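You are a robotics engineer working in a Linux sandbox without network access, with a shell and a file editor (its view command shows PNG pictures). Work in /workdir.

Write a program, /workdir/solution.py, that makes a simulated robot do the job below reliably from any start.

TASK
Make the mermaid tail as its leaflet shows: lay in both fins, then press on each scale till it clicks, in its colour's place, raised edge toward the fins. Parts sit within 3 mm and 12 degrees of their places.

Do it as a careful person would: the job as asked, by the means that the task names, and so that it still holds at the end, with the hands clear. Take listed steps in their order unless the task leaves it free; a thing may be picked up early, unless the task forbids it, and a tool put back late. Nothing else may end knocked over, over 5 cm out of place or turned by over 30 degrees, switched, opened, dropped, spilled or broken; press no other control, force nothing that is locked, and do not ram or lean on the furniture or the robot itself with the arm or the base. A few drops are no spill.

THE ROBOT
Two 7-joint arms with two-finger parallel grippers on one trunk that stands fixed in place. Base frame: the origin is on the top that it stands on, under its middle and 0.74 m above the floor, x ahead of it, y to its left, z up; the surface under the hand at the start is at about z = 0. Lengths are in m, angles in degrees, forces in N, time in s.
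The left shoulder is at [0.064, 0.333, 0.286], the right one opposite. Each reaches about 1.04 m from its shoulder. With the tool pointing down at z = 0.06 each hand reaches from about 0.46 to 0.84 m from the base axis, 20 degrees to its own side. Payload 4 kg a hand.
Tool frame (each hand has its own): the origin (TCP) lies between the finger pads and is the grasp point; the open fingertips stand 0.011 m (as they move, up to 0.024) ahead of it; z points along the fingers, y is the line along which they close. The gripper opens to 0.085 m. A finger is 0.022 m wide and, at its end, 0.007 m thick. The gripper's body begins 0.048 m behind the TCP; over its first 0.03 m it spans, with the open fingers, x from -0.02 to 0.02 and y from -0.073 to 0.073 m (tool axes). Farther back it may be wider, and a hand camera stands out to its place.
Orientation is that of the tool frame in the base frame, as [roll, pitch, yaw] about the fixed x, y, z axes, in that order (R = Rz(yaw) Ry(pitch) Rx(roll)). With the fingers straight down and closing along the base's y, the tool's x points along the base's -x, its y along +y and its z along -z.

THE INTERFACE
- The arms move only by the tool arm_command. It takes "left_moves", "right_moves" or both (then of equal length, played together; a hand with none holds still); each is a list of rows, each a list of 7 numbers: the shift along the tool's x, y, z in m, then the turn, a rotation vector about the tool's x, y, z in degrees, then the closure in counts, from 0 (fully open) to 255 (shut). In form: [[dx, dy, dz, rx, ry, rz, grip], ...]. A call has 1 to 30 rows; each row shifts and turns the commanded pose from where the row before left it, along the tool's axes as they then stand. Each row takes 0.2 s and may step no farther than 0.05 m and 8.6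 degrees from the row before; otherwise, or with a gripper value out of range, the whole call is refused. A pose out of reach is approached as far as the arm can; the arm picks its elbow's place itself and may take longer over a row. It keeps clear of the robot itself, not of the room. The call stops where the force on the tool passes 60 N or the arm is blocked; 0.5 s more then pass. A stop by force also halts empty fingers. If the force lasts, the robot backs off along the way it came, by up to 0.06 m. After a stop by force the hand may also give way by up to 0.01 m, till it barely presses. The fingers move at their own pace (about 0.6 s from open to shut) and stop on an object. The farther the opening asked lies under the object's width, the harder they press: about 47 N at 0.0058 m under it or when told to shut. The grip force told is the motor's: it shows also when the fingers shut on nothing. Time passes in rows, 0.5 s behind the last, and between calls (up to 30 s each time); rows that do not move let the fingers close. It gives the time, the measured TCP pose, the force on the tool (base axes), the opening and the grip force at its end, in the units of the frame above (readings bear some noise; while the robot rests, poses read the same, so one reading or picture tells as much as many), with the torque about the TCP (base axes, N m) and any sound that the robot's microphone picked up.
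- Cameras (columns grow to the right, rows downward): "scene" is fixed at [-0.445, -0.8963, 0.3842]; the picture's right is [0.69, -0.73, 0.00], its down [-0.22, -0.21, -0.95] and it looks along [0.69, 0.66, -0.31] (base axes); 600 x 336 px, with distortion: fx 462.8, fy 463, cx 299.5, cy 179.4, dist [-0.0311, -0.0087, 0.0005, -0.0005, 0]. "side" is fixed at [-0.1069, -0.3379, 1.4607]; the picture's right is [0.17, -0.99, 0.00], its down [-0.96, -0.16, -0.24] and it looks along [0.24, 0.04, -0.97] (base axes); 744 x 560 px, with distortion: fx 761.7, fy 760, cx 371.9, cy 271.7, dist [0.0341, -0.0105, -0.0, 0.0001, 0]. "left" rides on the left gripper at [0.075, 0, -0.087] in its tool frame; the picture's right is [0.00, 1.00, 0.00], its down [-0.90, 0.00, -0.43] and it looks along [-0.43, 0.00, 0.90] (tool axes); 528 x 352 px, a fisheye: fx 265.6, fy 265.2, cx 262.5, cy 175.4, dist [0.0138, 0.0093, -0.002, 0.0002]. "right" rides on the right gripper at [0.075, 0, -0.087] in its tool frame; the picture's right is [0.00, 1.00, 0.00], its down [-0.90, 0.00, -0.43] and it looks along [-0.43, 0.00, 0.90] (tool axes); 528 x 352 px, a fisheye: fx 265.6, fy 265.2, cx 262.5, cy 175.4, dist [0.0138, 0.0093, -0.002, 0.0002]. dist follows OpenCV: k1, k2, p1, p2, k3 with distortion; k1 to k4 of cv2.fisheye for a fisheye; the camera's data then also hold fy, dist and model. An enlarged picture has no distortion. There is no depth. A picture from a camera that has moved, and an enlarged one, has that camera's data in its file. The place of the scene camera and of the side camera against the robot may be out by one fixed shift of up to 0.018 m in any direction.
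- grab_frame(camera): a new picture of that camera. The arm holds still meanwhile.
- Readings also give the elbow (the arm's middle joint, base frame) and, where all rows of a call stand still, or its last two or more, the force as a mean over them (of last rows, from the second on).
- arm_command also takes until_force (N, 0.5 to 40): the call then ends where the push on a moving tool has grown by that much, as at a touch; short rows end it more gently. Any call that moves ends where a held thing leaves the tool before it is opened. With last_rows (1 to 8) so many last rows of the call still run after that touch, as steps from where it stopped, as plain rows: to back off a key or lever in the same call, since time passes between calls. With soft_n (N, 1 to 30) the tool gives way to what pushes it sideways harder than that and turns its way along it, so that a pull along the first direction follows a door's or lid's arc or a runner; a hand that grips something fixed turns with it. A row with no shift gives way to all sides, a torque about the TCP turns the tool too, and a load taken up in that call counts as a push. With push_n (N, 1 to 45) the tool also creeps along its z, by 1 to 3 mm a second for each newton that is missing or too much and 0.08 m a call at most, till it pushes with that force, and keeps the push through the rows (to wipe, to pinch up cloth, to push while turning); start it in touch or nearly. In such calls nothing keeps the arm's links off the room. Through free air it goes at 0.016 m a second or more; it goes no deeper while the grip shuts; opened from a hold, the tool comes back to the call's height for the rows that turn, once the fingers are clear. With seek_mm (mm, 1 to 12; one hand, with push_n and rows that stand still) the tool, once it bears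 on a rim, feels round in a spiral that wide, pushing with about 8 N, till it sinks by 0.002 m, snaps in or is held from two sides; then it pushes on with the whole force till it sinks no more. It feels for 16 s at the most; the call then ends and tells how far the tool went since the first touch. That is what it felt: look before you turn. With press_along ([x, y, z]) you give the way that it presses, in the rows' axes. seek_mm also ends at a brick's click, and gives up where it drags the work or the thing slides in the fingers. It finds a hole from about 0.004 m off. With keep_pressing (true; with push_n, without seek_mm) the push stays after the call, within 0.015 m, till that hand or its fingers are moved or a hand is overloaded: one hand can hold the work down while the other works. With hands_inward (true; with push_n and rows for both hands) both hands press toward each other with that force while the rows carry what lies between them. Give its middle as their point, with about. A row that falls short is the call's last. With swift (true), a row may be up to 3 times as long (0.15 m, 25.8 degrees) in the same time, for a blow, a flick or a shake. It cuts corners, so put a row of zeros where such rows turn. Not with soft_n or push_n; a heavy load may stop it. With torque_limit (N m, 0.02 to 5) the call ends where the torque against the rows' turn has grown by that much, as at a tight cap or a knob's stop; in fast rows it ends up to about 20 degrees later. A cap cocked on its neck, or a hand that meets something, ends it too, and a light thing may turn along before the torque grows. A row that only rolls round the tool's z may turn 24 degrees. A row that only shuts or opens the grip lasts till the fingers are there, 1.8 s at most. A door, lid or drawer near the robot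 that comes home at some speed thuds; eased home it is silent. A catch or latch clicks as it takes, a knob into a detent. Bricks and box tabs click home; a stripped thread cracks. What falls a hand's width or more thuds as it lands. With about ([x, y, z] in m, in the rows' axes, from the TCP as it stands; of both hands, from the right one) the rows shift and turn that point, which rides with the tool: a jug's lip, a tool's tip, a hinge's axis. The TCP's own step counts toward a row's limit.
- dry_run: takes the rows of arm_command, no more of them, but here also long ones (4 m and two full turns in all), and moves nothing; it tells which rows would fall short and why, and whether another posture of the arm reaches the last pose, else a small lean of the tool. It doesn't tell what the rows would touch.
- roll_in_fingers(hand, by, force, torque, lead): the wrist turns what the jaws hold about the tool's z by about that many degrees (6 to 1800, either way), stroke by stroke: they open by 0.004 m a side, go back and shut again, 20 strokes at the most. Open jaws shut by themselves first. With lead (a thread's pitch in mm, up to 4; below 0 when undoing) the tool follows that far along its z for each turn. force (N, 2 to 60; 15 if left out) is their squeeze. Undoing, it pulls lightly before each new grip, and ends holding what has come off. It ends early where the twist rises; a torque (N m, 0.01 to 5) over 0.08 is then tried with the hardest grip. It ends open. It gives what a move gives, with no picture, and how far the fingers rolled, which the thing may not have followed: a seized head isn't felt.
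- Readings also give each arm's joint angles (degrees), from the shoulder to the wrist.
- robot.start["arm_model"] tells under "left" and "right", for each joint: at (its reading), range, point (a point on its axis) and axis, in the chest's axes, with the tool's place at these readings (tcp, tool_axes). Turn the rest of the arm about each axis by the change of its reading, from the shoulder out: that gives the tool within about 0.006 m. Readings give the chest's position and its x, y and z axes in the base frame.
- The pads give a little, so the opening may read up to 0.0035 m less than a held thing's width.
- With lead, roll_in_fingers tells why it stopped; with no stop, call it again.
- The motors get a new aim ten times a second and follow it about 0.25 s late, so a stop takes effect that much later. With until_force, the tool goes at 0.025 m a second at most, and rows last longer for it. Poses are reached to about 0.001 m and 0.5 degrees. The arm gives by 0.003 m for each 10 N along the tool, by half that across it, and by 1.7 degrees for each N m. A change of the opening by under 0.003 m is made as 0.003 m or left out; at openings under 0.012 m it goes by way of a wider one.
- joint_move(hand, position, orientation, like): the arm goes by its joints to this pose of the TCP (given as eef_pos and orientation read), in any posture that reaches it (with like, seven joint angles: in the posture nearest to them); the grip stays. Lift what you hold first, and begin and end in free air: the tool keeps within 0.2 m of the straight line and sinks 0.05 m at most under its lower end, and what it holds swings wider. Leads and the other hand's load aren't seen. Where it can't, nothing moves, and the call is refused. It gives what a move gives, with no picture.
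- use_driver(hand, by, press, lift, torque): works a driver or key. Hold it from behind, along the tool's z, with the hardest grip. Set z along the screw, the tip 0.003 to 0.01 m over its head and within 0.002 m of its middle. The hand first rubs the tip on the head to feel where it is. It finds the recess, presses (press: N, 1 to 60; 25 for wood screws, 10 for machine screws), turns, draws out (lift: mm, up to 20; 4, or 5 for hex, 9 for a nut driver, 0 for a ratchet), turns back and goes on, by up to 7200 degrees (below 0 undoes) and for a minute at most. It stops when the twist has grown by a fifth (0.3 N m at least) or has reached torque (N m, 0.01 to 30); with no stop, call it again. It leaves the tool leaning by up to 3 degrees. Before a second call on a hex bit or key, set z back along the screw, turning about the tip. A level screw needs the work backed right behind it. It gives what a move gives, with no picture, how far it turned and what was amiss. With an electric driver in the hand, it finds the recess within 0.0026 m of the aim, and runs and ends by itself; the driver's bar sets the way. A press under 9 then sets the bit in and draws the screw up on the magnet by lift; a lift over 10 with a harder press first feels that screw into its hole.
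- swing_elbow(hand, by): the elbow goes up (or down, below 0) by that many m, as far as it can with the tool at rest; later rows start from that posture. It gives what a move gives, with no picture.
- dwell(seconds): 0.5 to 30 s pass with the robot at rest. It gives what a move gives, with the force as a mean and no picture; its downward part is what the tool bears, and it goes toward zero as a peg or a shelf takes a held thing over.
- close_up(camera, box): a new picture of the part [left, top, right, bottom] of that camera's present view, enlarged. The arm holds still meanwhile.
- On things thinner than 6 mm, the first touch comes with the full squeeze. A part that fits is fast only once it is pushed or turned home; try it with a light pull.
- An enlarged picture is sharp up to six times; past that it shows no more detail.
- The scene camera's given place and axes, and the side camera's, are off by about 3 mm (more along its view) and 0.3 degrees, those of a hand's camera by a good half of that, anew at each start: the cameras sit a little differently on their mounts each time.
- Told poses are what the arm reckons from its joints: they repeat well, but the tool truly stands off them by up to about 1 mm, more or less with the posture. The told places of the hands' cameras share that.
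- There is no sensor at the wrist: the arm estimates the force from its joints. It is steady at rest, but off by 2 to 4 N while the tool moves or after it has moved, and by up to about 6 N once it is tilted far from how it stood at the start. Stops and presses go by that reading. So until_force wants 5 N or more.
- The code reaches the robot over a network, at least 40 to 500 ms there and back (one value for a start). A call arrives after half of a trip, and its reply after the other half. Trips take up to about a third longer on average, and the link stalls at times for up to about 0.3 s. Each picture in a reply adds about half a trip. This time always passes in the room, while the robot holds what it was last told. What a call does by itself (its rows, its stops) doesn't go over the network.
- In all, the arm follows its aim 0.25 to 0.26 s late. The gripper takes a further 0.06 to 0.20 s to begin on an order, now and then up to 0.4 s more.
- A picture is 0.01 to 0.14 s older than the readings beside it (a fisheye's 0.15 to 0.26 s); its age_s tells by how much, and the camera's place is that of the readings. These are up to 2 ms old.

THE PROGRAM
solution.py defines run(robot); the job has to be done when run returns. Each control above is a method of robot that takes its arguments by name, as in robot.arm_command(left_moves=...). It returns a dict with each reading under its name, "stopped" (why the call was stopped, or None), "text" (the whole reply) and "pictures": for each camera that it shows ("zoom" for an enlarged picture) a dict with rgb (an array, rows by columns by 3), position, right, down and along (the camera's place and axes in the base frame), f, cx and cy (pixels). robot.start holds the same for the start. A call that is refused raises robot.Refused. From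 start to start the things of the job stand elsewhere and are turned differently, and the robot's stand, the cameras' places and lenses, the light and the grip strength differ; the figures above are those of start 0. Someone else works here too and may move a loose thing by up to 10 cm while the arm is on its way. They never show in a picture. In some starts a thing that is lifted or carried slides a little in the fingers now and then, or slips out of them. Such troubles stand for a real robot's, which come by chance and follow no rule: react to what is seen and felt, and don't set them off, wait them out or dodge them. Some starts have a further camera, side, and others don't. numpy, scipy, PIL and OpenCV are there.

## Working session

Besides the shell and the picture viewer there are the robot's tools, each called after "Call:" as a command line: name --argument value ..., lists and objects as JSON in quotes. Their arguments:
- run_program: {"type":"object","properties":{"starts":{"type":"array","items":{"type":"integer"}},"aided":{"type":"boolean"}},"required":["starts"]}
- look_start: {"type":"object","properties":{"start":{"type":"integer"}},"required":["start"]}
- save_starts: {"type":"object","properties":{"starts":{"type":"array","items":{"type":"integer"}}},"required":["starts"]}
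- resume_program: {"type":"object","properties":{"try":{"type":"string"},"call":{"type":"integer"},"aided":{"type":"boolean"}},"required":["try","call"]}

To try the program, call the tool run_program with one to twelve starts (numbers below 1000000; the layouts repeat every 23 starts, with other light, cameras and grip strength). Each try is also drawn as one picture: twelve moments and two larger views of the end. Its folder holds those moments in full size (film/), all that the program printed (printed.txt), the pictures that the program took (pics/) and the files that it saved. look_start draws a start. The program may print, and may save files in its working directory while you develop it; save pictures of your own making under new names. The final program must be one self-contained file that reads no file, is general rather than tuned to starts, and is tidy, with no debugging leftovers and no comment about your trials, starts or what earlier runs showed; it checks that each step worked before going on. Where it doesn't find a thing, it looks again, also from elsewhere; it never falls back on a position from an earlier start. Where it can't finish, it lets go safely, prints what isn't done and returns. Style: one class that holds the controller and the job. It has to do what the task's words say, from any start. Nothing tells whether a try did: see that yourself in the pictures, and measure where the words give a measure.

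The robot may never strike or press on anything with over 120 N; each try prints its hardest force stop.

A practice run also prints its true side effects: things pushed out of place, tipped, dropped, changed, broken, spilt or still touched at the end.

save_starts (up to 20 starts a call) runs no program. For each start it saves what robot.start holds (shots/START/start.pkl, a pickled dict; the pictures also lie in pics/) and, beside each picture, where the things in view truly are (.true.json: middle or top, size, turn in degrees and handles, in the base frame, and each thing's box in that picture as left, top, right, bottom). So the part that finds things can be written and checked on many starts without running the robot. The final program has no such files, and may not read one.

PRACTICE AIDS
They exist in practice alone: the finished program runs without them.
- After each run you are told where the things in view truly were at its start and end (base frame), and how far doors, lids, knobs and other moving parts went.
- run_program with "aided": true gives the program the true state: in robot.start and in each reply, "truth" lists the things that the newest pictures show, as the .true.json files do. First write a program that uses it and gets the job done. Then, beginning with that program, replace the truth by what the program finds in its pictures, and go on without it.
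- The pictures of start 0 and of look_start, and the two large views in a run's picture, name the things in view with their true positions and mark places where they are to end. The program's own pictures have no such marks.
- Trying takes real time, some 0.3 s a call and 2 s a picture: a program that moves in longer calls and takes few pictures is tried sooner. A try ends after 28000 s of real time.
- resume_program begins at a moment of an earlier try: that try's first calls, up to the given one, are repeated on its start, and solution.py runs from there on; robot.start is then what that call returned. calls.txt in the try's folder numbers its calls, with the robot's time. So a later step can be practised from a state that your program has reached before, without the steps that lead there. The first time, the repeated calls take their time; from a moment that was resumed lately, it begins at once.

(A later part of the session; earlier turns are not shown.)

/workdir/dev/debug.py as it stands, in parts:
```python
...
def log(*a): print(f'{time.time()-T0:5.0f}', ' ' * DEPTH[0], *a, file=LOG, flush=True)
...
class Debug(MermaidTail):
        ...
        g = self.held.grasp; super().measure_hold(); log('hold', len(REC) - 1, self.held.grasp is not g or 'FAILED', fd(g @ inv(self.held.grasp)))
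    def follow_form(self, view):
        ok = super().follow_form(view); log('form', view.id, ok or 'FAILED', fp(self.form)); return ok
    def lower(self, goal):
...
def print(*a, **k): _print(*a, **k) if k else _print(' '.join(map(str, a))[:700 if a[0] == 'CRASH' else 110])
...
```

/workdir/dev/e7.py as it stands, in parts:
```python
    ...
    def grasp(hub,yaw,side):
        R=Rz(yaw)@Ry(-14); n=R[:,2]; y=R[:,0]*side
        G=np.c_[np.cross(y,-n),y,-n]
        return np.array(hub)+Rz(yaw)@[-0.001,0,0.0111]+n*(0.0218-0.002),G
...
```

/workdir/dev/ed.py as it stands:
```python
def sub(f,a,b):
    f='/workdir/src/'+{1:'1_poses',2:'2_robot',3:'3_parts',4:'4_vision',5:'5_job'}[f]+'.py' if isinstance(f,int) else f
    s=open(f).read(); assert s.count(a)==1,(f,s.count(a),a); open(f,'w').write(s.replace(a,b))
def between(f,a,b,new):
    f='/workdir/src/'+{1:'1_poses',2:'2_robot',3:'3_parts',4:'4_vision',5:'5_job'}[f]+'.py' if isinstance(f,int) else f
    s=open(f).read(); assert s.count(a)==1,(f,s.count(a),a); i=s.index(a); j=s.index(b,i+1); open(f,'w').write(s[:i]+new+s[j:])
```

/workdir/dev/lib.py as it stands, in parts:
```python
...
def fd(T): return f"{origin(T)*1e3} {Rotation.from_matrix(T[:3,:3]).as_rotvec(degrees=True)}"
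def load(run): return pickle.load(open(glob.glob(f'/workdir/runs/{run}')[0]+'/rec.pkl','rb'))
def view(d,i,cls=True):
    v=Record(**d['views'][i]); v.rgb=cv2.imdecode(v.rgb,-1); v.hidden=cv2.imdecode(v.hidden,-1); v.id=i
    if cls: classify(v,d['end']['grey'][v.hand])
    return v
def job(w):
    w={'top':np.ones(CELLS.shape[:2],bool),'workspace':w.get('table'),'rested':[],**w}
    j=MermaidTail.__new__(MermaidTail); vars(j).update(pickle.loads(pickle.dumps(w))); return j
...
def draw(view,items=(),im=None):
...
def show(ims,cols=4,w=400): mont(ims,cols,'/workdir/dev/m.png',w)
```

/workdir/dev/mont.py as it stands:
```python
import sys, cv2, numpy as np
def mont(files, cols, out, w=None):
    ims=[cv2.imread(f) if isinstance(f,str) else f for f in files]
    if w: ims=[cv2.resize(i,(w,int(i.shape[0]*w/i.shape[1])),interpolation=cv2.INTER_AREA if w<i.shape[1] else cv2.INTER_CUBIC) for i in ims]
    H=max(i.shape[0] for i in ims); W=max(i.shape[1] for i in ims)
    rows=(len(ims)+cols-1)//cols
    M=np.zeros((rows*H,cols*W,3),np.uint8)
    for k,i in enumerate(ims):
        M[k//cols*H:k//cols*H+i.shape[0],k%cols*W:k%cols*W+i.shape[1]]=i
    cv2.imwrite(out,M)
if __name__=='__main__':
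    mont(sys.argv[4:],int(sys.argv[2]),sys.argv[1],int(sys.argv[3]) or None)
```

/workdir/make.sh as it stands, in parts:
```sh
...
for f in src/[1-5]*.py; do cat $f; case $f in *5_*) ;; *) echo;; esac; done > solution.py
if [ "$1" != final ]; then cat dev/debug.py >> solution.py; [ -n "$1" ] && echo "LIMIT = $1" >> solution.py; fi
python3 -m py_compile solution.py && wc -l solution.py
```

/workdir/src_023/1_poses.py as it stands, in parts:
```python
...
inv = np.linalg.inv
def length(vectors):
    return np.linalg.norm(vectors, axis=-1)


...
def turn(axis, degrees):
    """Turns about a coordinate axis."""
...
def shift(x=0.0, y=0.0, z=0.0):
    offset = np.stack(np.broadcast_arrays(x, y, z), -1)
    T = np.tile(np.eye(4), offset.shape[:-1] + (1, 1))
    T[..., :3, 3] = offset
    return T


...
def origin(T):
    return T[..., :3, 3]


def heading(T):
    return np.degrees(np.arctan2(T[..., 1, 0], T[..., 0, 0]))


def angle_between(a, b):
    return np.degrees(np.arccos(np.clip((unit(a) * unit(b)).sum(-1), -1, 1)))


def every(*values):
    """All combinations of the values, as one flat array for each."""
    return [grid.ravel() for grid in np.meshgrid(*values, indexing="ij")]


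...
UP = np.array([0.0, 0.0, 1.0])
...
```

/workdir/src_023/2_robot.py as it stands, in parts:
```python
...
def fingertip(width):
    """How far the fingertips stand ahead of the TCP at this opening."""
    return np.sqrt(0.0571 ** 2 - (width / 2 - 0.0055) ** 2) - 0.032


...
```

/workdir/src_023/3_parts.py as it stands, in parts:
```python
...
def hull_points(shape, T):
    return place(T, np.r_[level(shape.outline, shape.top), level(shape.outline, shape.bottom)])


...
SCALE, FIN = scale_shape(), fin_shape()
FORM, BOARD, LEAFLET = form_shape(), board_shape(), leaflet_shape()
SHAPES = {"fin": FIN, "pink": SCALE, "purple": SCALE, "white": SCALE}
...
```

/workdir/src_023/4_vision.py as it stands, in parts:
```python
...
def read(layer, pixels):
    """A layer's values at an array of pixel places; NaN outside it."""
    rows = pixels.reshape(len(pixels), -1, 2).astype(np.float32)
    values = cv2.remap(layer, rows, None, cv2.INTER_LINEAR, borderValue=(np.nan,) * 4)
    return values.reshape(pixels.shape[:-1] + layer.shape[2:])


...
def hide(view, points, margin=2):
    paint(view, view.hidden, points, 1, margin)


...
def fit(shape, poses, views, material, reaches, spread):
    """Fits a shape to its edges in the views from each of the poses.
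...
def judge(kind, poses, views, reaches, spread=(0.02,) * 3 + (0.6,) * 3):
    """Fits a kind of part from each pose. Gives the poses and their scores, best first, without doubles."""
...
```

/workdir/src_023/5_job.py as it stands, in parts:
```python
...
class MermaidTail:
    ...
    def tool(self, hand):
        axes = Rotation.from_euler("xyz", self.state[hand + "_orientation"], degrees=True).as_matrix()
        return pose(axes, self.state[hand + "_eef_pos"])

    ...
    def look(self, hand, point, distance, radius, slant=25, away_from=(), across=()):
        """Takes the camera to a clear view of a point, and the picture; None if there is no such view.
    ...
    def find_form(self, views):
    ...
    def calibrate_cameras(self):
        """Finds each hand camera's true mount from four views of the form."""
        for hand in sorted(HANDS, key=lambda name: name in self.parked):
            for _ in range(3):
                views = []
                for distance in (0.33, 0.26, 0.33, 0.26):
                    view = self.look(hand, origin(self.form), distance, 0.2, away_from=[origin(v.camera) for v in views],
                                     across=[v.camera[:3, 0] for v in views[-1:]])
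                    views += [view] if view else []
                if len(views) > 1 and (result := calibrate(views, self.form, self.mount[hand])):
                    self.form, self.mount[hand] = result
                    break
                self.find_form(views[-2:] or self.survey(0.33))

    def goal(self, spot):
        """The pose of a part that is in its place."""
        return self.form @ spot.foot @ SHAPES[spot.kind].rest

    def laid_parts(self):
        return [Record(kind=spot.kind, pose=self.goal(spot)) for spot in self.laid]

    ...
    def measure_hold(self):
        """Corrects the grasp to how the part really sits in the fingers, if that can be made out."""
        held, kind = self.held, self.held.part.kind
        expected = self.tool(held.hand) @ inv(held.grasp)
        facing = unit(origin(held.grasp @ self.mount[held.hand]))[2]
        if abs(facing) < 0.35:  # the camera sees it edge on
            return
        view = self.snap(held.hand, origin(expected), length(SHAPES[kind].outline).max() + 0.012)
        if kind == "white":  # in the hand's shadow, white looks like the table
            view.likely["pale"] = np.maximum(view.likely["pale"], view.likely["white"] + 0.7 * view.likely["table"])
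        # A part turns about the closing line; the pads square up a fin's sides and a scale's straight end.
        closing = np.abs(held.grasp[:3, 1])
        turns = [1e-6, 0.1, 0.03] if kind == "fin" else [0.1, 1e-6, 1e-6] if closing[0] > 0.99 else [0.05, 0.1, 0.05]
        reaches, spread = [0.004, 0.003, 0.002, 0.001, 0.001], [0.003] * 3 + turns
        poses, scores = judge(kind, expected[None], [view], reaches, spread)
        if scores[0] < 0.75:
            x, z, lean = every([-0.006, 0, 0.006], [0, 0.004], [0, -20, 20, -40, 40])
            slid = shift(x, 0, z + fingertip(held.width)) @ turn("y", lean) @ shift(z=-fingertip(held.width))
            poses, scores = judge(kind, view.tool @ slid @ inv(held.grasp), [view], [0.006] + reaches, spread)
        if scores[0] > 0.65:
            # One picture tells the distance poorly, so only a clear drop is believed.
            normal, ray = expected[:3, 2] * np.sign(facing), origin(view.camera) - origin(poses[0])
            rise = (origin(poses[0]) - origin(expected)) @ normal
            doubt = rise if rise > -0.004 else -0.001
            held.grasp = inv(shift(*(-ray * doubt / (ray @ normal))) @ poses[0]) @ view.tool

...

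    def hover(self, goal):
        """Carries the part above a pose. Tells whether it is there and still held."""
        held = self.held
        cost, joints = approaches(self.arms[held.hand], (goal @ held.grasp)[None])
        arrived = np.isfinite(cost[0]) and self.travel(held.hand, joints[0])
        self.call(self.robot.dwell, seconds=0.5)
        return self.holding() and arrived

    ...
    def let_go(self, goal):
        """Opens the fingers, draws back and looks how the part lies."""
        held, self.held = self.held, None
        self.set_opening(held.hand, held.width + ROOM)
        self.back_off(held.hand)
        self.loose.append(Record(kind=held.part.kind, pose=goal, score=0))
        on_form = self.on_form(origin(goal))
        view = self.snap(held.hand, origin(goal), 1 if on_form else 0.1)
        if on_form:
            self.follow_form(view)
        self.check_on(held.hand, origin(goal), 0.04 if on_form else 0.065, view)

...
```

```bash
cd /workdir && grep -E " form [0-9]" runs/023_start16/log.txt | awk '{printf "%s:%s,%s,%s ", $3,$5,$6,$8}' | tr -d '[' ; echo; for r in runs/023_start*; do echo -n "$r "; grep -E " form [0-9]" $r/log.txt | tr -d '[' | awk '{if(NR==1){a=b=$5;c=d=$6} if($5<a)a=$5; if($5>b)b=$5; if($6<c)c=$6; if($6>d)d=$6} END{print a,b,c,d}'; done
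cat > dev/b9.py <<'EOF'
exec(open('/workdir/dev/lib.py').read())
d=load('023_start16'); ims=[]
for i,f in [(223,(298.7,-4.4,-89.9)),(225,(298.2,-4.2,-89.8)),(300,(305.5,-5,-89.7))]:
    v=view(d,i); ims.append(draw(v,[(FORM,shift(f[0]/1e3,f[1]/1e3)@turn('z',f[2]),'')]))
d=load('023_start15')
for i in (157,159,161):
    v=view(d,i); ims.append(draw(v,[(SCALE,v.tool@inv(v.held.grasp),'')]))
show(ims,3,560)
EOF
python3 dev/b9.py
```

```text
48:305.2,-5.4,y-90.0 50:305.1,-5.5,y-90.0 54:303.8,-4.9,y-89.8 56:303.8,-5.1,y-89.8 64:305.1,-4.6,y-90.0 66:305.1,-5.1,y-89.9 74:304.7,-4.6,y-89.9 76:304.8,-5.1,y-89.9 80:304.9,-4.9,y-89.9 82:305.0,-4.8,y-89.9 86:304.6,-4.7,y-89.8 88:304.4,-5.0,y-90.0 92:305.0,-5.2,y-89.8 94:305.0,-5.1,y-89.9 98:305.5,-4.9,y-89.9 100:305.3,-4.8,y-89.9 104:304.8,-4.7,y-89.9 112:304.6,-4.9,y-90.0 114:304.6,-4.7,y-90.0 118:304.6,-5.0,y-90.0 120:304.7,-4.7,y-89.9 124:305.3,-5.4,y-90.1 126:305.5,-5.3,y-90.1 131:304.8,-5.4,y-89.9 133:304.7,-5.5,y-89.9 137:305.1,-4.9,y-89.9 139:305.3,-4.7,y-89.9 166:305.0,-4.4,y-90.0 168:305.1,-4.5,y-89.9 172:304.5,-4.7,y-89.7 174:304.6,-4.7,y-89.7 178:304.7,-4.1,y-89.7 180:304.9,-3.8,y-89.7 184:305.0,-4.0,y-89.7 186:304.9,-4.3,y-89.9 190:305.7,-4.7,y-89.8 192:305.4,-4.4,y-89.9 212:299.3,-4.1,y-89.9 214:298.1,-4.5,y-89.8 216:298.5,-4.3,y-89.8 223:298.7,-4.4,y-89.9 225:298.2,-4.2,y-89.8 227:298.0,-4.3,y-89.8 234:299.1,-4.0,y-89.9 236:297.6,-4.5,y-89.8 238:297.9,-4.4,y-89.8 245:298.8,-4.0,y-89.8 247:298.5,-4.4,y-89.8 249:298.4,-4.2,y-89.9 256:298.8,-4.2,y-89.8 258:298.0,-4.6,y-89.9 260:298.6,-4.2,y-89.8 267:299.0,-4.0,y-89.9 269:298.2,-4.2,y-89.8 271:298.4,-4.2,y-89.8 278:298.6,-4.4,y-89.7 280:297.6,-4.1,y-89.8 282:298.7,-4.3,y-89.8 300:305.5,-5.0,y-89.7 302:306.0,-4.7,y-89.7 
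runs/023_start10 304.4 306.5 -5.4 -3.9
runs/023_start15 300.6 301.9 -119.6 -117.9
runs/023_start16 297.6 306.0 -5.5 -3.8
runs/023_start17 303.1 306.4 95.2 96.8
runs/023_start19 266.7 268.5 95.7 97.5
runs/023_start2 304.1 305.8 -106.0 -104.1
runs/023_start21 303.2 305.7 -105.4 -103.7
runs/023_start22 304.7 306.3 -205.2 -203.1
runs/023_start3 304.5 306.3 -6.6 -4.9
runs/023_start5 312.9 315.5 -194.7 -192.1
runs/023_start7 303.6 305.4 -6.0 -4.0
runs/023_start8 313.2 314.8 -13.1 -11.1
```

View /workdir/dev/m.png

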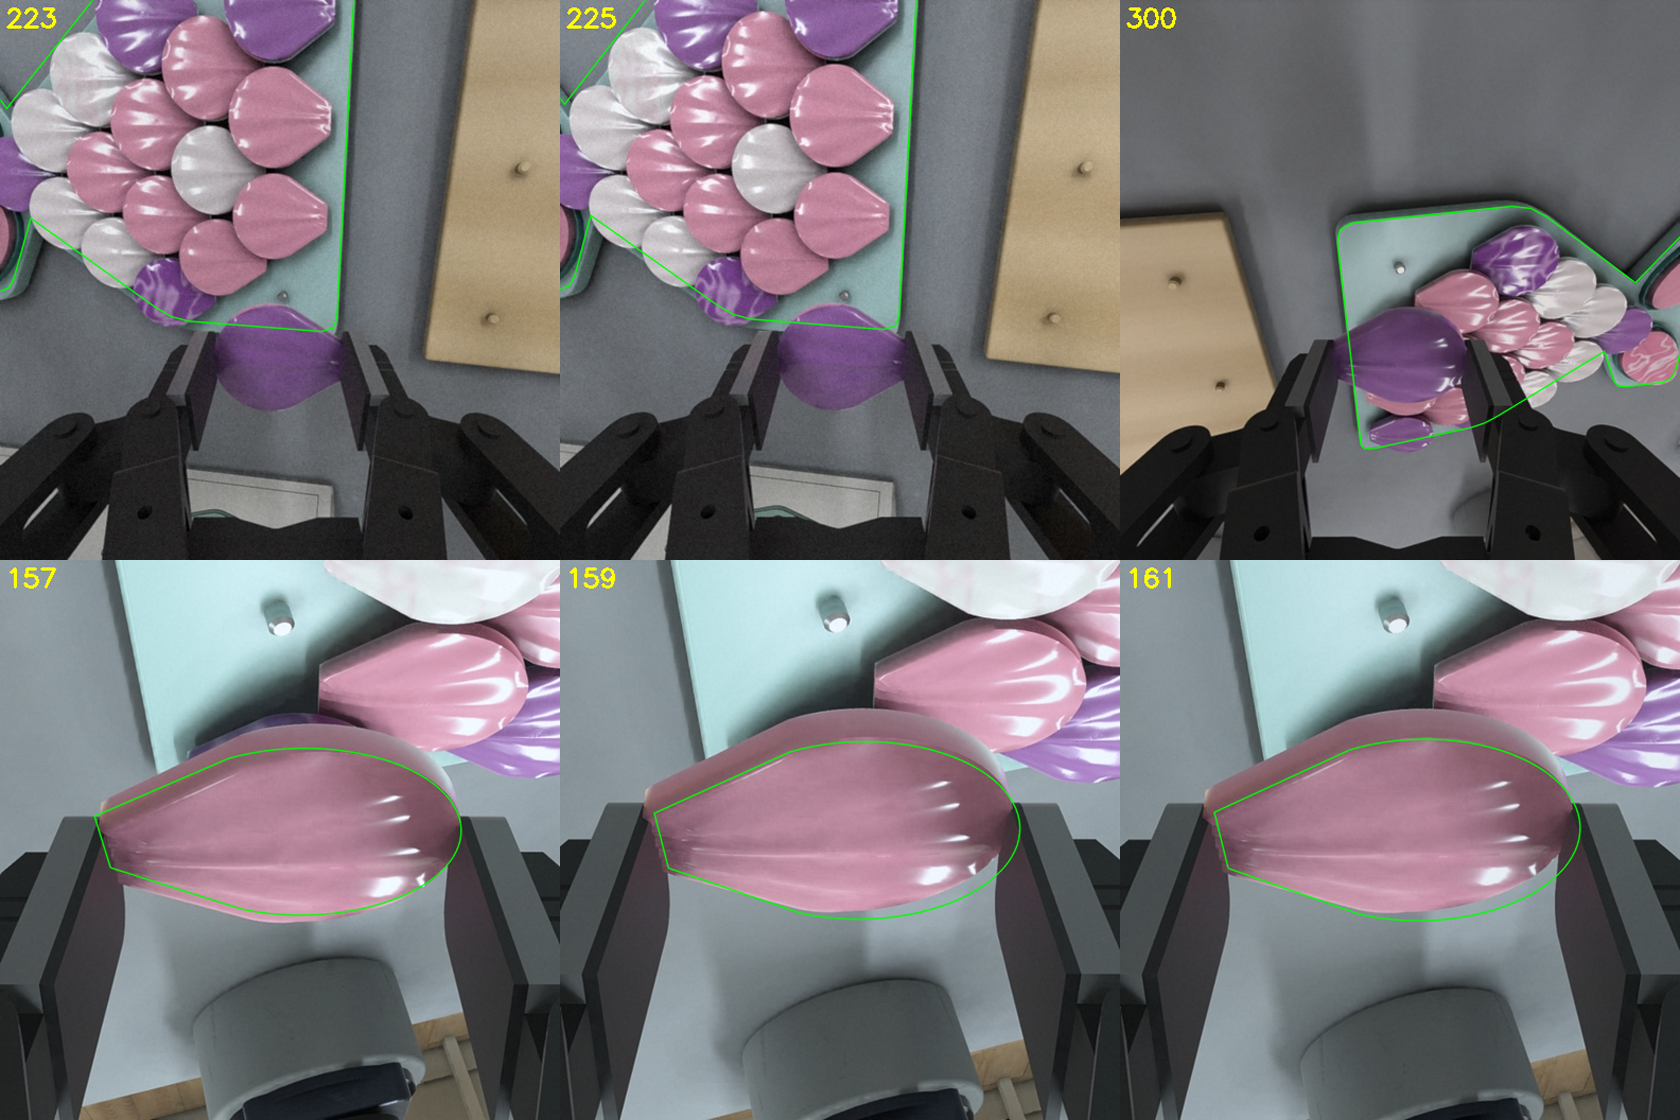

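```bash
cd /workdir && cat > dev/c1.py <<'EOF'
exec(open('/workdir/dev/lib.py').read())
import re
V={'old':([0.008,0.004,0.002,0.0015],0.005,0.03),'a':([0.003,0.002,0.0015],0.0015,0.01),'b':([0.003,0.002,0.0015],0.0005,0.004),'c':([0.0025,0.002,0.0015],0.0003,0.003)}
for r in sys.argv[1:]:
    d=load(r); items=[]; k=-1
    for l in open(f'/workdir/runs/{r}/log.txt'):
        if m:=re.search(r'== plan (\d+)',l): k=int(m[1])
        if m:=re.search(r' form (\d+) True \[(\S+) (\S+) \S+ y(\S+)',l): items.append((k,int(m[1]),np.array(m.groups()[1:],float)))
    mid=np.median([x[2] for x in items[:30]],0); form={n:d['worlds'][0][2]['form'] for n in V}; E={n:[] for n in V}; S={n:[] for n in V}
    for k,i,_ in items:
        j=job(d['worlds'][k][2]); v=view(d,i); base=v.hidden
        for n,(reach,s,a) in V.items():
            j.form=form[n]; v.hidden=base.copy()
            held=[Record(kind=v.held.part.kind,pose=v.tool@inv(v.held.grasp))] if v.held else []
            for p in j.laid_parts()+j.loose+held: hide(v,hull_points(SHAPES[p.kind],p.pose),3)
            res=fit(FORM,form[n][None],[v],'teal',reach,[s,s,1e-5,1e-5,1e-5,a]); form[n]=res.poses[0]
            E[n].append(origin(form[n])[:2]*1e3); S[n].append(res.support[0])
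    print(r,len(items),*[f"| {n} max {length(np.array(E[n])-mid[:2]).max():.1f} vs old {np.percentile(length(np.array(E[n])-np.array(E['old'])),90):.2f} sup {min(S[n]):.2f}" for n in V],flush=True)
EOF
cat > dev/c2.py <<'EOF'
exec(open('/workdir/dev/lib.py').read())
import re
for r in sys.argv[1:]:
    d=load(r); out=[]
    for l in open(f'/workdir/runs/{r}/log.txt'):
        if not (m:=re.search(r' hold (\d+) ',l)): continue
        v=view(d,int(m[1])); h=v.held
        if not h or h.part.kind=='fin' or abs(h.grasp[0,1])<0.99: continue
        kind=h.part.kind
        if kind=='white': v.likely['pale']=np.maximum(v.likely['pale'],v.likely['white']+0.7*v.likely['table'])
        e=v.tool@inv(h.grasp); R=[0.004,0.003,0.002,0.001,0.001]
        a,sa=judge(kind,e[None],[v],R,[0.003]*3+[0.1,1e-6,1e-6])
        b,sb=judge(kind,e@turn('z',[0,-12,12]),[v],R,[0.003]*3+[0.1,0.02,0.1])
        yaw=heading(inv(e)@b[0]); out.append((sa[0],sb[0],yaw))
        if sa[0]<0.85 or abs(yaw)>4 or sb[0]>sa[0]+0.05: print('  ',r,m[1],kind,f'lean {angle_between(h.grasp[:3,2],-UP):.0f} {sa[0]:.2f} {sb[0]:.2f}',fd(inv(e)@a[0]),fd(inv(e)@b[0]))
    o=np.array(out); print(r,len(o),np.median(o,0),o[:,2].std(),flush=True)
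EOF
(python3 dev/c2.py 023_start15 023_start16 023_start21 023_start17 023_start8 023_start7 023_start2 023_start5 023_start10 023_start19 > /tmp/r2.txt 2>&1 &) ; python3 dev/c1.py 023_start16 023_start17 023_start5 023_start21 023_start8 023_start19; cat /tmp/r2.txt
```

```text
023_start16 60 | old max 7.2 vs old 0.00 sup 0.80 | a max 1.2 vs old 6.56 sup 0.81 | b max 1.2 vs old 6.51 sup 0.80 | c max 1.1 vs old 6.43 sup 0.79
023_start17 40 | old max 2.1 vs old 0.00 sup 0.70 | a max 2.1 vs old 0.06 sup 0.70 | b max 2.1 vs old 0.26 sup 0.70 | c max 1.9 vs old 0.50 sup 0.66
023_start5 40 | old max 1.7 vs old 0.00 sup 0.76 | a max 1.7 vs old 0.02 sup 0.76 | b max 1.7 vs old 0.12 sup 0.75 | c max 1.6 vs old 0.27 sup 0.72
023_start21 40 | old max 1.5 vs old 0.00 sup 0.71 | a max 1.2 vs old 0.01 sup 0.72 | b max 1.0 vs old 0.08 sup 0.71 | c max 0.9 vs old 0.21 sup 0.68
023_start8 40 | old max 1.0 vs old 0.00 sup 0.78 | a max 1.0 vs old 0.01 sup 0.78 | b max 1.0 vs old 0.06 sup 0.78 | c max 1.0 vs old 0.17 sup 0.77
023_start19 38 | old max 1.3 vs old 0.00 sup 0.72 | a max 1.3 vs old 0.03 sup 0.72 | b max 1.3 vs old 0.09 sup 0.72 | c max 1.3 vs old 0.17 sup 0.71
   023_start15 68 purple lean 0 0.93 1.00 [-0.18  1.26 -0.96] [-0.34  0.   -0.  ] [-0.13  1.47 -1.27] [-0.04  1.47  0.48]
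   023_start15 80 white lean 0 0.94 0.99 [ 0.98 -0.93 -1.07] [0.12 0.   0.  ] [ 0.95 -0.84 -0.96] [0.11 0.7  0.78]
   023_start15 86 white lean 0 0.92 0.98 [ 0.88 -1.46 -1.23] [0.9 0.  0. ] [ 0.9  -1.49 -1.31] [0.68 0.78 0.09]
   023_start15 157 pink lean 26 0.81 0.97 [ 1.52 -1.01  1.38] [-3.01  0.    0.  ] [ 0.45 -1.54  0.35] [-0.64  2.95 -0.36]
   023_start15 159 pink lean 23 0.77 0.99 [0.01 0.75 0.41] [-0.78  0.    0.  ] [-1.09  0.89 -0.07] [1.58 2.78 0.03]
   023_start15 161 pink lean 22 0.67 0.99 [-2.63 -0.24 -0.06] [3.94 0.   0.  ] [-1.11  0.73 -0.03] [2.24 2.77 0.02]
   023_start15 179 purple lean 26 0.78 0.99 [-0.06  0.25  1.06] [-0.51  0.   -0.  ] [-0.33  1.36  0.25] [-0.19  1.94  1.18]
023_start15 21 [0.94 0.99 0.07] 0.6653597454168508
   023_start16 65 purple lean 0 0.94 1.00 [ 0.34 -1.57 -1.75] [-0.75  0.    0.  ] [ 0.35 -1.59 -1.78] [-0.8   0.2   0.17]
   023_start16 75 white lean 8 0.76 0.93 [-0.39  0.28 -0.02] [1.78 0.   0.  ] [-0.1  -0.12 -1.1 ] [-0.52  0.7   2.89]
   023_start16 87 white lean 0 0.79 0.93 [-0.53 -2.05 -0.96] [0.43 0.   0.  ] [ 0.02 -1.32 -0.01] [0.68 2.11 1.82]
   023_start16 93 pink lean 0 0.88 0.96 [-0.23 -0.39 -0.75] [1.13 0.   0.  ] [ 0.08 -0.17 -0.57] [0.88 1.11 0.  ]
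   023_start16 105 purple lean 8 0.86 0.92 [-0.04  0.17 -1.13] [-0.87  0.   -0.  ] [-0.1  -0.25 -0.62] [-0.83  0.44  1.94]
   023_start16 125 pink lean 0 0.88 0.97 [-0.7   0.43  1.18] [-0.08 -0.    0.  ] [ 0.15 -1.21 -0.37] [0.11 1.69 0.61]
   023_start16 191 pink lean 36 0.91 0.97 [-0.09 -0.35 -0.25] [0.88 0.   0.  ] [-0.16 -0.37 -0.33] [0.76 0.09 1.9 ]
   023_start16 213 purple lean 8 0.93 0.98 [ 0.2   0.38 -0.79] [-1.01  0.   -0.  ] [ 0.32  0.58 -1.22] [-0.43  1.11 -0.39]
   023_start16 215 purple lean 7 0.92 0.97 [ 0.    0.42 -0.57] [-0.61  0.   -0.  ] [ 0.07  0.52 -0.89] [ 0.19  1.15 -0.3 ]
   023_start16 217 purple lean 7 0.76 0.91 [-0.48 -0.21  0.88] [-0.16  0.   -0.  ] [-0.22  0.62 -0.42] [ 1.16  1.15 -3.33]
   023_start16 226 purple lean 7 0.86 1.00 [-0.01  0.46 -0.86] [-0.18  0.   -0.  ] [-0.01  0.5  -1.05] [ 0.35  0.44 -1.53]
   023_start16 228 purple lean 7 0.93 0.98 [-0.03  0.37 -0.61] [-0.58  0.   -0.  ] [ 0.06  0.41 -0.73] [-0.37  1.28  0.38]
   023_start16 229 purple lean 6 0.89 0.98 [ 0.01  0.53 -0.85] [-0.26  0.   -0.  ] [ 0.12  0.9  -1.54] [ 0.73  0.94 -1.46]
   023_start16 237 purple lean 7 0.90 0.98 [ 0.08  0.41 -0.69] [-0.02  0.   -0.  ] [ 0.22  0.47 -0.73] [-0.14  1.07  1.02]
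   023_start16 239 purple lean 7 0.92 0.98 [ 0.04  0.39 -0.73] [-0.32  0.   -0.  ] [ 0.18  0.53 -0.96] [-0.14  0.96  0.1 ]
   023_start16 246 purple lean 8 0.93 0.99 [ 0.33  0.67 -1.54] [-0.17  0.   -0.  ] [ 0.38  0.69 -1.58] [-0.03  0.92 -0.06]
   023_start16 248 purple lean 8 0.92 0.98 [-0.12  0.55 -1.13] [-0.31  0.   -0.  ] [-0.02  0.66 -1.28] [-0.17  0.87  0.2 ]
   023_start16 283 purple lean 7 0.80 0.92 [-0.84 -0.25  1.23] [-0.67  0.   -0.  ] [-0.29  0.62  0.06] [ 0.04  2.01 -1.44]
   023_start16 284 purple lean 6 0.87 0.94 [-0.04 -0.59  0.98] [ 0.11  0.   -0.  ] [ 0.67  0.57 -0.3 ] [ 0.08  2.71 -1.44]
   023_start16 301 purple lean 8 0.67 0.85 [-0.75  0.24 -0.46] [-2.51 -0.   -0.  ] [-0.62  0.51 -0.06] [-1.93 -2.12  3.78]
023_start16 46 [ 0.93  0.98 -0.03] 1.195816965577201
   023_start21 83 white lean 36 0.77 0.98 [-0.61 -2.07  0.57] [ 1.02  0.   -0.  ] [ 0.53 -0.92  0.72] [ 0.3   1.58 -4.65]
   023_start21 107 white lean 8 0.94 1.00 [-0.08  0.39  0.16] [-1.67  0.   -0.  ] [-0.05  0.6  -0.38] [-0.86  1.   -0.36]
   023_start21 131 purple lean 8 0.71 0.91 [-0.25  0.8   0.92] [-1.13  0.   -0.  ] [-0.64  0.43  1.21] [-0.62  1.11 -2.74]
   023_start21 137 pink lean 26 0.62 0.94 [-2.7   0.58  1.95] [-2.01  0.   -0.  ] [-0.38  1.53  0.87] [ 0.15  3.26 -1.32]
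   023_start21 143 pink lean 26 0.77 0.99 [0.35 0.5  0.09] [ 0.4 -0.  -0. ] [ 0.38 -1.12 -1.  ] [ 0.04 -0.99 -1.32]
   023_start21 154 white lean 0 0.94 1.00 [ 0.78 -1.13 -1.05] [-1.07 -0.   -0.  ] [ 0.71 -0.89 -0.67] [-0.58 -1.15 -0.51]
   023_start21 172 pink lean 36 0.66 0.71 [ 0.84 -0.06  1.13] [-0.3  0.   0. ] [ 0.73 -0.53  0.81] [-0.22  1.   -2.59]
023_start21 18 [ 0.96  0.99 -0.38] 1.4907717464525825
   023_start17 103 white lean 26 0.88 0.96 [ 0.17 -0.16  0.54] [0.59 0.   0.  ] [ 0.14 -0.64  0.14] [ 0.31  0.81 -0.45]
   023_start17 115 white lean 26 0.84 0.98 [-0.52 -1.77 -0.34] [0.34 0.   0.  ] [ 0.17 -0.87 -0.03] [ 0.05  1.55 -0.93]
   023_start17 133 pink lean 0 0.72 0.83 [-1.06 -0.17  1.19] [-0.9  0.   0. ] [-0.99  0.58  2.15] [-0.57  1.37  1.2 ]
   023_start17 151 pink lean 26 0.94 0.99 [-0.02 -1.28 -0.21] [0.09 0.   0.  ] [-0.   -1.46 -0.31] [0.03 0.27 0.82]
   023_start17 194 purple lean 8 0.78 0.94 [-0.81 -0.    1.19] [-0.2  0.   0. ] [-0.37 -0.53  0.4 ] [-1.17  1.11  4.33]
   023_start17 200 pink lean 36 0.81 0.93 [-0.87 -0.47  0.42] [-0.37  0.    0.  ] [-0.36 -1.12  0.33] [-0.18  0.91  0.46]
   023_start17 225 purple lean 8 0.76 0.79 [-1.73  1.49  3.01] [-0.02  0.    0.  ] [-1.62  2.16  3.64] [0.1  0.73 0.38]
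023_start17 18 [0.93 0.97 0.39] 1.5744283124277694
   023_start8 75 purple lean 0 0.52 0.78 [ 0.35 -2.16 -0.02] [-2.69  0.    0.  ] [-1.04 -1.81  1.08] [1.28 3.57 2.94]
   023_start8 156 purple lean 0 0.88 0.97 [ 0.15 -0.08  0.15] [1.69 0.   0.  ] [ 0.26 -0.53 -0.71] [ 0.53  1.61 -0.63]
   023_start8 162 white lean 8 0.91 0.98 [ 0.17 -0.87 -0.97] [1.57 0.   0.  ] [ 0.27 -1.06 -1.58] [0.12 0.87 0.6 ]
   023_start8 174 white lean 8 0.91 0.97 [ 0.16 -0.43 -1.36] [0.19 0.   0.  ] [ 0.16 -0.53 -1.51] [-0.09  0.14  1.34]
   023_start8 180 pink lean 0 0.95 1.00 [ 0.18  0.83 -0.73] [-0.03  0.    0.  ] [ 0.3   0.92 -0.85] [0.03 0.79 1.44]
   023_start8 192 purple lean 8 0.58 0.92 [-0.64 -0.69  1.32] [1.4 0.  0. ] [-0.16 -1.02  0.61] [0.12 1.99 3.56]
   023_start8 251 pink lean 0 0.81 1.00 [-0.33  0.67 -0.01] [0.33 0.   0.  ] [ 0.1  -0.04 -0.71] [ 0.33  1.22 -0.9 ]
   023_start8 262 pink lean 0 0.80 0.88 [-1.27  0.72  2.34] [0.53 0.   0.  ] [-1.09  1.11  2.61] [ 0.13  0.91 -1.05]
   023_start8 279 purple lean 8 0.73 1.00 [-0.68  0.55  0.39] [-2.8 -0.  -0. ] [ 0.55 -1.23  0.07] [ 0.77  1.02 -0.21]
023_start8 21 [0.92 0.98 0.6 ] 1.337635078537501
   023_start7 88 white lean 0 0.86 0.99 [-0.19 -0.17 -0.07] [1.29 0.   0.  ] [-0.14 -0.66 -0.92] [ 0.35  1.75 -0.45]
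   023_start7 136 pink lean 0 0.94 1.00 [ 0.54  0.2  -0.36] [-1.16  0.   -0.  ] [ 0.61  0.55 -1.02] [-0.27  1.23  0.72]
   023_start7 160 purple lean 8 0.84 0.98 [ 0.76  0.44 -0.22] [ 0.48  0.   -0.  ] [ 0.64  0.94 -0.9 ] [1.06 1.76 0.71]
   023_start7 190 pink lean 0 0.90 0.98 [-0.54 -0.22 -0.99] [0.4 0.  0. ] [-0.39 -0.03 -0.85] [0.25 1.06 0.07]
   023_start7 206 purple lean 8 0.79 0.97 [0.34 1.98 0.95] [-3.22 -0.    0.  ] [ 1.06 -0.5   0.09] [ 0.84  0.49 -1.8 ]
023_start7 17 [0.96 0.99 0.07] 0.6987427515591125
   023_start2 137 pink lean 36 0.00 0.69 [ 0.53 -0.76 -0.11] [0.3 0.  0. ] [ 0.69 -1.27 -0.11] [ 0.02  1.09 -5.03]
   023_start2 161 pink lean 36 0.84 0.91 [-0.36  0.91  0.23] [-0.1  0.  -0. ] [-0.19  1.4   0.11] [-0.17  1.25  3.87]
   023_start2 168 purple lean 26 0.86 0.98 [-0.27 -0.35 -0.54] [-1.29  0.   -0.  ] [-0.34 -0.36 -0.66] [-0.73  0.63 -2.  ]
023_start2 18 [ 0.95  0.99 -0.25] 1.6978562657577656
   023_start5 83 purple lean 0 0.92 0.98 [ 0.81 -0.97 -0.35] [0.7 0.  0. ] [ 0.95 -1.17 -0.63] [ 0.54  1.42 -1.33]
   023_start5 101 white lean 8 0.90 0.97 [ 0.81 -0.1  -1.16] [0.24 0.   0.  ] [ 0.93 -0.29 -1.42] [-0.02  1.58  0.04]
   023_start5 119 purple lean 8 0.93 0.98 [ 0.7  -0.69 -0.34] [0.75 0.   0.  ] [ 0.77 -0.96 -0.88] [-0.09  0.25  1.28]
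   023_start5 149 white lean 0 0.92 0.99 [-0.47  0.47 -0.25] [-0.01  0.   -0.  ] [-0.42  0.55 -0.41] [0.2  1.52 0.15]
023_start5 18 [ 0.96  0.99 -0.38] 0.796589474717306
   023_start10 94 pink lean 0 0.88 1.00 [ 0.33 -0.27 -0.75] [0.3 0.  0. ] [ 0.58  0.02 -0.5 ] [ 0.09  1.24 -0.8 ]
   023_start10 100 white lean 8 0.90 0.96 [ 0.67 -0.23 -0.38] [0.78 0.   0.  ] [ 0.66 -0.49 -0.75] [0.53 0.16 0.55]
   023_start10 192 purple lean 8 0.84 0.98 [ 0.13 -0.05  1.09] [1.62 0.   0.  ] [-0.09 -0.86  0.02] [0.86 1.53 0.58]
023_start10 17 [ 0.93  0.97 -0.51] 0.8809537407523157
   023_start19 81 purple lean 0 0.88 0.95 [ 0.54 -0.82 -1.29] [1.24 0.   0.  ] [ 0.65 -0.87 -1.63] [0.19 0.43 0.61]
   023_start19 105 pink lean 0 0.79 0.80 [-1.25  0.31  2.19] [0.68 0.   0.  ] [-0.44 -1.38  0.45] [0.08 2.26 3.01]
   023_start19 129 pink lean 0 0.87 0.99 [-0.34  0.26  0.49] [-0.3 -0.  -0. ] [ 0.41 -1.37 -1.1 ] [-0.18  1.06  0.16]
   023_start19 135 purple lean 8 0.77 0.97 [ 1.83 -0.68  0.34] [-2.04 -0.   -0.  ] [ 0.99 -1.27  0.13] [-0.73 -2.41 -1.12]
   023_start19 141 pink lean 26 0.91 0.99 [ 0.19 -0.94  0.11] [0.32 0.   0.  ] [ 0.27 -1.23 -0.09] [ 0.18  1.05 -0.74]
   023_start19 164 purple lean 8 0.90 0.98 [ 0.41 -0.59 -0.71] [0.5 0.  0. ] [ 0.51 -0.79 -1.09] [-0.01  0.85  0.34]
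023_start19 17 [0.93 0.97 0.22] 0.9133298717589386
```

```bash
cd /workdir/dev && python3 - <<'EOF'
from ed import *
between(5,'        # A part turns about the closing line;','    def hover(','''        # A part turns about the closing line; the pads mostly square up a fin's sides and a scale's straight end.
        lengthwise = abs(held.grasp[0, 1]) > 0.99
        tight = [1e-6, 0.1, 0.03] if kind == "fin" else [0.1, 1e-6, 1e-6] if lengthwise else [0.05, 0.1, 0.05]
        slack = np.maximum(tight, [0.02, 0.02, 0.1])
        x, z, lean = every([0, -0.006, 0.006], [0, 0.004], [0, -20, 20, -40, 40])
        slid = shift(x, 0, z + fingertip(held.width)) @ turn("y", lean) @ shift(z=-fingertip(held.width))
        starts, reaches = view.tool @ slid @ inv(held.grasp), [0.004, 0.003, 0.002, 0.001, 0.001]
        for poses, wider, turns, enough in ((starts[:1], [], tight, 0.85), (starts[:1], [], slack, 0.75),
                                            (starts, [0.006], slack, 0.65)):
            poses, scores = judge(kind, poses, [view], wider + reaches, [0.003, 0.003, 0.003, *turns])
            if scores[0] > enough:
                # One picture tells the distance poorly, so only a clear drop is believed.
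                normal, ray = expected[:3, 2] * np.sign(facing), origin(view.camera) - origin(poses[0])
                rise = (origin(poses[0]) - origin(expected)) @ normal
                doubt = rise if rise > -0.004 else -0.001
                held.grasp = inv(shift(*(-ray * doubt / (ray @ normal))) @ poses[0]) @ view.tool
                return

    def follow_form(self, view, reaches=(0.003, 0.002, 0.0015), spread=0.0005):
        """Refines the form's pose in a view. Tells whether the view showed it where it was thought to be."""
        view = Record(**{**vars(view), "hidden": view.hidden.copy()})
        held = [Record(kind=self.held.part.kind, pose=view.tool @ inv(self.held.grasp))] if self.held else []
        for part in self.laid_parts() + self.loose + held:
            hide(view, hull_points(SHAPES[part.kind], part.pose), 3)
        result = fit(FORM, self.form[None], [view], "teal", reaches, [spread, spread, 1e-5, 1e-5, 1e-5, 8 * spread])
        if result.support[0] > 0.6:
            self.form = result.poses[0]
        return result.support[0] > 0.6

    def refind_form(self, hand):
        """Finds the form anew in a picture of all of it."""
        if view := self.look(hand, origin(self.form), 0.42, 1, slant=0):
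            self.find_form([view])
            self.follow_form(view, (0.008, 0.005, 0.003, 0.003), 0.005)

''')
sub(5,'''        if on_form:
            self.follow_form(view)
''','''        if on_form and not self.follow_form(view):
            self.refind_form(held.hand)
''')
sub(5,'''        for _ in range(3):
            if not self.hover(self.goal(spot)):
''','''        for attempt in range(3):
            if attempt:
                self.refind_form(held.hand)
            if not self.hover(self.goal(spot)):
''')
s=open('debug.py').read()
s=s.replace('''    def follow_form(self, view):
        ok = super().follow_form(view);''','''    def refind_form(self, hand):
        log('REFIND'); super().refind_form(hand)
    def follow_form(self, view, *a):
        ok = super().follow_form(view, *a);''')
open('debug.py','w').write(s)
EOF
cd /workdir; grep -h "FAILED\|heard: [^s]\|left the\|None" runs/023_start*/log.txt | grep -v "hold\|TRAVEL" | cut -c1-140 | head -40; for s in 17 8 16; do echo == $s; grep -B3 -A1 "pick FAILED" runs/023_start$s/log.txt | cut -c1-200; done
```

```text
  443  pick FAILED 0.0605
  777  # 446 801.0 ['stopped in row 5 (right hand): the held thing left the tool']
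 1006  pick FAILED 0.0601
 1125  == plan 16 call 643 white scale 2 of row 5 None 2.0s
 1619  == plan 23 call 903 purple scale 4 of row 6 None 1.6s
 1681  pick FAILED 0.0601
 3018  # 1686 3040.5 ['stopped (right hand): the held thing left the tool']
  352  # 181 401.9 ['stopped (left hand): the held thing left the tool']
  509  pick FAILED 0.0568
 1506  == plan 18 call 714 white scale 2 of row 5 None 4.7s
 2143  pick FAILED 0.0603
 2148  pick FAILED 0.0603
  332  pick FAILED 0.0569
 1524  == plan 20 call 801 pink scale 2 of row 6 None 5.3s
  589  pick FAILED 0.0844
  270  pick FAILED 0.0572
 1570  == plan 21 call 837 pink scale 3 of row 6 None 6.6s
 1594  # 807 1694.8 ['stopped (right hand): the held thing left the tool']
 1623  pick FAILED 0.0604
 1477  # 675 1541.5 ['heard: thud', 'stopped (right hand): the held thing left the tool']
 1675  # 773 1773.5 ['stopped in row 7 (left hand): the held thing left the tool']
 1810  # 836 1923.4 ['stopped in row 8 (right hand): the held thing left the tool']
 1957  == plan 23 call 917 purple scale 4 of row 6 None 8.2s
  383  pick FAILED 0.0573
  488  == plan 6 call 286 purple scale 1 of row 1 None 3.4s
  669  == plan 7 call 397 purple scale 1 of row 1 None 3.1s
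 1628  # 914 1718.3 ['stopped in row 9 (right hand): the held thing left the tool']
 2072  pick FAILED 0.0536
== 17
  481  == plan 4 call 247 fin 2 left fin[461.3 -18.2 0.0 y-80.7 t0.0]0.97 cost 41 direct True closing 90 lean 0 slant 0 0.3s
  492  stock 23 [69, 68] [461.3 -18.2   0. ] 0.5s fin[460.9 -18.0 0.0 y-80.8 t0.0]0.98 missing 0
  509  stock 24 [70, 71] [461.3 -18.2   0. ] 0.6s fin[472.9 -73.3 0.0 y-81.4 t0.0]0.91 missing 0
  509  pick FAILED 0.0568
  509  == plan 5 call 265 fin 2 left fin[472.9 -73.3 0.0 y-81.4 t0.0]0.91 cost 51 direct True closing 90 lean 0 slant 0 0.3s
--
 2127  press True 23 N
 2128  == plan 26 call 1015 purple scale 4 of row 6 left purple[244.1 -232.3 12.0 y77.5 t0.0]0.91 cost 224 direct True closing 180 lean 8 slant 16 0.3s
 2143  TRAVEL FAILED left [ 60.6  25.7  -0.8  97.  -17.1  40.3 132.6] [ 80.1  57.9   0.   51.   12.9  81.2 -69.7]
 2143  pick FAILED 0.0603
 2143  == plan 27 call 1021 purple scale 4 of row 6 left purple[244.1 -232.3 12.0 y77.5 t0.0]0.91 cost 449 direct True closing 180 lean 8 slant 16 0.3s
 2148  TRAVEL FAILED left [ 61.   25.6  -0.3  97.  -17.4  40.3 132.8] [ 80.1  57.9   0.   51.   12.9  81.2 -69.7]
 2148  pick FAILED 0.0603
 2149  == plan 28 call 1025 purple scale 4 of row 6 left purple[244.1 -232.3 12.0 y77.5 t0.0]0.91 cost 544 direct False closing 90 lean 0 slant 14 0.5s
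== 8
  354  == plan 3 call 205 fin 2 right fin[474.7 -53.3 0.0 y-96.7 t0.0]0.99 cost 47 direct True closing 90 lean 0 slant 0 0.3s
  367  stock 19 [59, 58] [474.7 -53.3   0. ] 0.7s fin[475.5 -52.2 0.0 y-96.7 t0.0]0.99 missing 0
  383  stock 20 [60, 61] [474.7 -53.3   0. ] 0.7s fin[468.9 -4.8 0.0 y-98.2 t0.0]0.99 missing 0
  383  pick FAILED 0.0573
  383  == plan 4 call 223 fin 2 right fin[468.9 -4.8 0.0 y-98.2 t0.0]0.99 cost 297 direct True closing 90 lean 0 slant 0 0.3s
--
 2059  press True 27 N
 2060  == plan 28 call 1157 purple scale 4 of row 6 right purple[161.7 318.9 3.8 y158.4 t38.1]0.98 cost 661 direct False closing 75 lean 36 slant 26 0.8s
 2072  stock 94 [266, 265] [154.9 318.1  12.5] 0.3s purple[161.0 318.7 5.3 y158.4 t38.7]0.99 missing 0
 2072  pick FAILED 0.0536
 2073  == plan 29 call 1165 purple scale 4 of row 6 right purple[161.0 318.7 5.3 y158.4 t38.7]0.99 cost 818 direct False closing 105 lean 46 slant 22 0.7s
== 16
  420  == plan 3 call 238 white scale 1 of row 2 right white[390.4 -269.1 12.0 y112.5 t0.0]1.00 cost 184 direct True closing 0 lean 8 slant 16 0.6s
  430  stock 23 [69, 68] [ 390.4 -269.1   23.1] 0.4s white[390.1 -268.7 12.0 y112.0 t0.0]1.00 missing 0
  443  stock 24 [70, 71] [ 390.4 -269.1   23.1] 0.7s pink[369.1 -352.9 12.0 y-85.0 t0.0]1.00 white[309.0 -307.2 12.0 y118.2 t0.0]1.00 missing 0
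  443  pick FAILED 0.0605
  444  == plan 4 call 256 white scale 1 of row 2 right white[309.0 -307.2 12.0 y118.2 t0.0]1.00 cost 184 direct True closing 0 lean 8 slant 16 0.9s
--
  998  press True 37 N
  998  == plan 13 call 571 purple scale 4 of row 4 left purple[179.4 -469.5 0.0 y-50.0 t0.0]0.99 cost 203 direct True closing 0 lean 8 slant 16 0.6s
 1006  TRAVEL FAILED left [ 69.1  52.5  -0.8  52.3 -24.3  59.2  -2.7] [  81.8   66.2    0.    32.7    0.5   65.1 -120.9]
 1006  pick FAILED 0.0601
 1007  == plan 14 call 576 purple scale 4 of row 4 left purple[483.2 214.7 0.0 y-88.5 t0.0]0.92 cost 205 direct True closing 0 lean 8 slant 16 0.5s
--
 1670  stock 64 [203, 204] [ 180. -472.   16.] 0.2s purple[179.4 -469.4 0.0 y-49.7 t0.0]1.00 missing 0
 1671  == plan 24 call 936 purple scale 4 of row 6 left purple[179.4 -469.4 0.0 y-49.7 t0.0]1.00 cost 478 direct True closing 0 lean 8 slant 16 0.4s
 1681  TRAVEL FAILED left [ 60.1  64.1  -2.2  35.6 -35.4  74.3  65.5] [  81.9   66.2    0.    32.7    0.6   65.  -121.4]
 1681  pick FAILED 0.0601
 1682  == plan 25 call 943 purple scale 4 of row 6 right purple[179.4 -469.4 0.0 y-49.7 t0.0]1.00 cost 617 direct False closing -90 lean 36 slant 22 0.7s
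```

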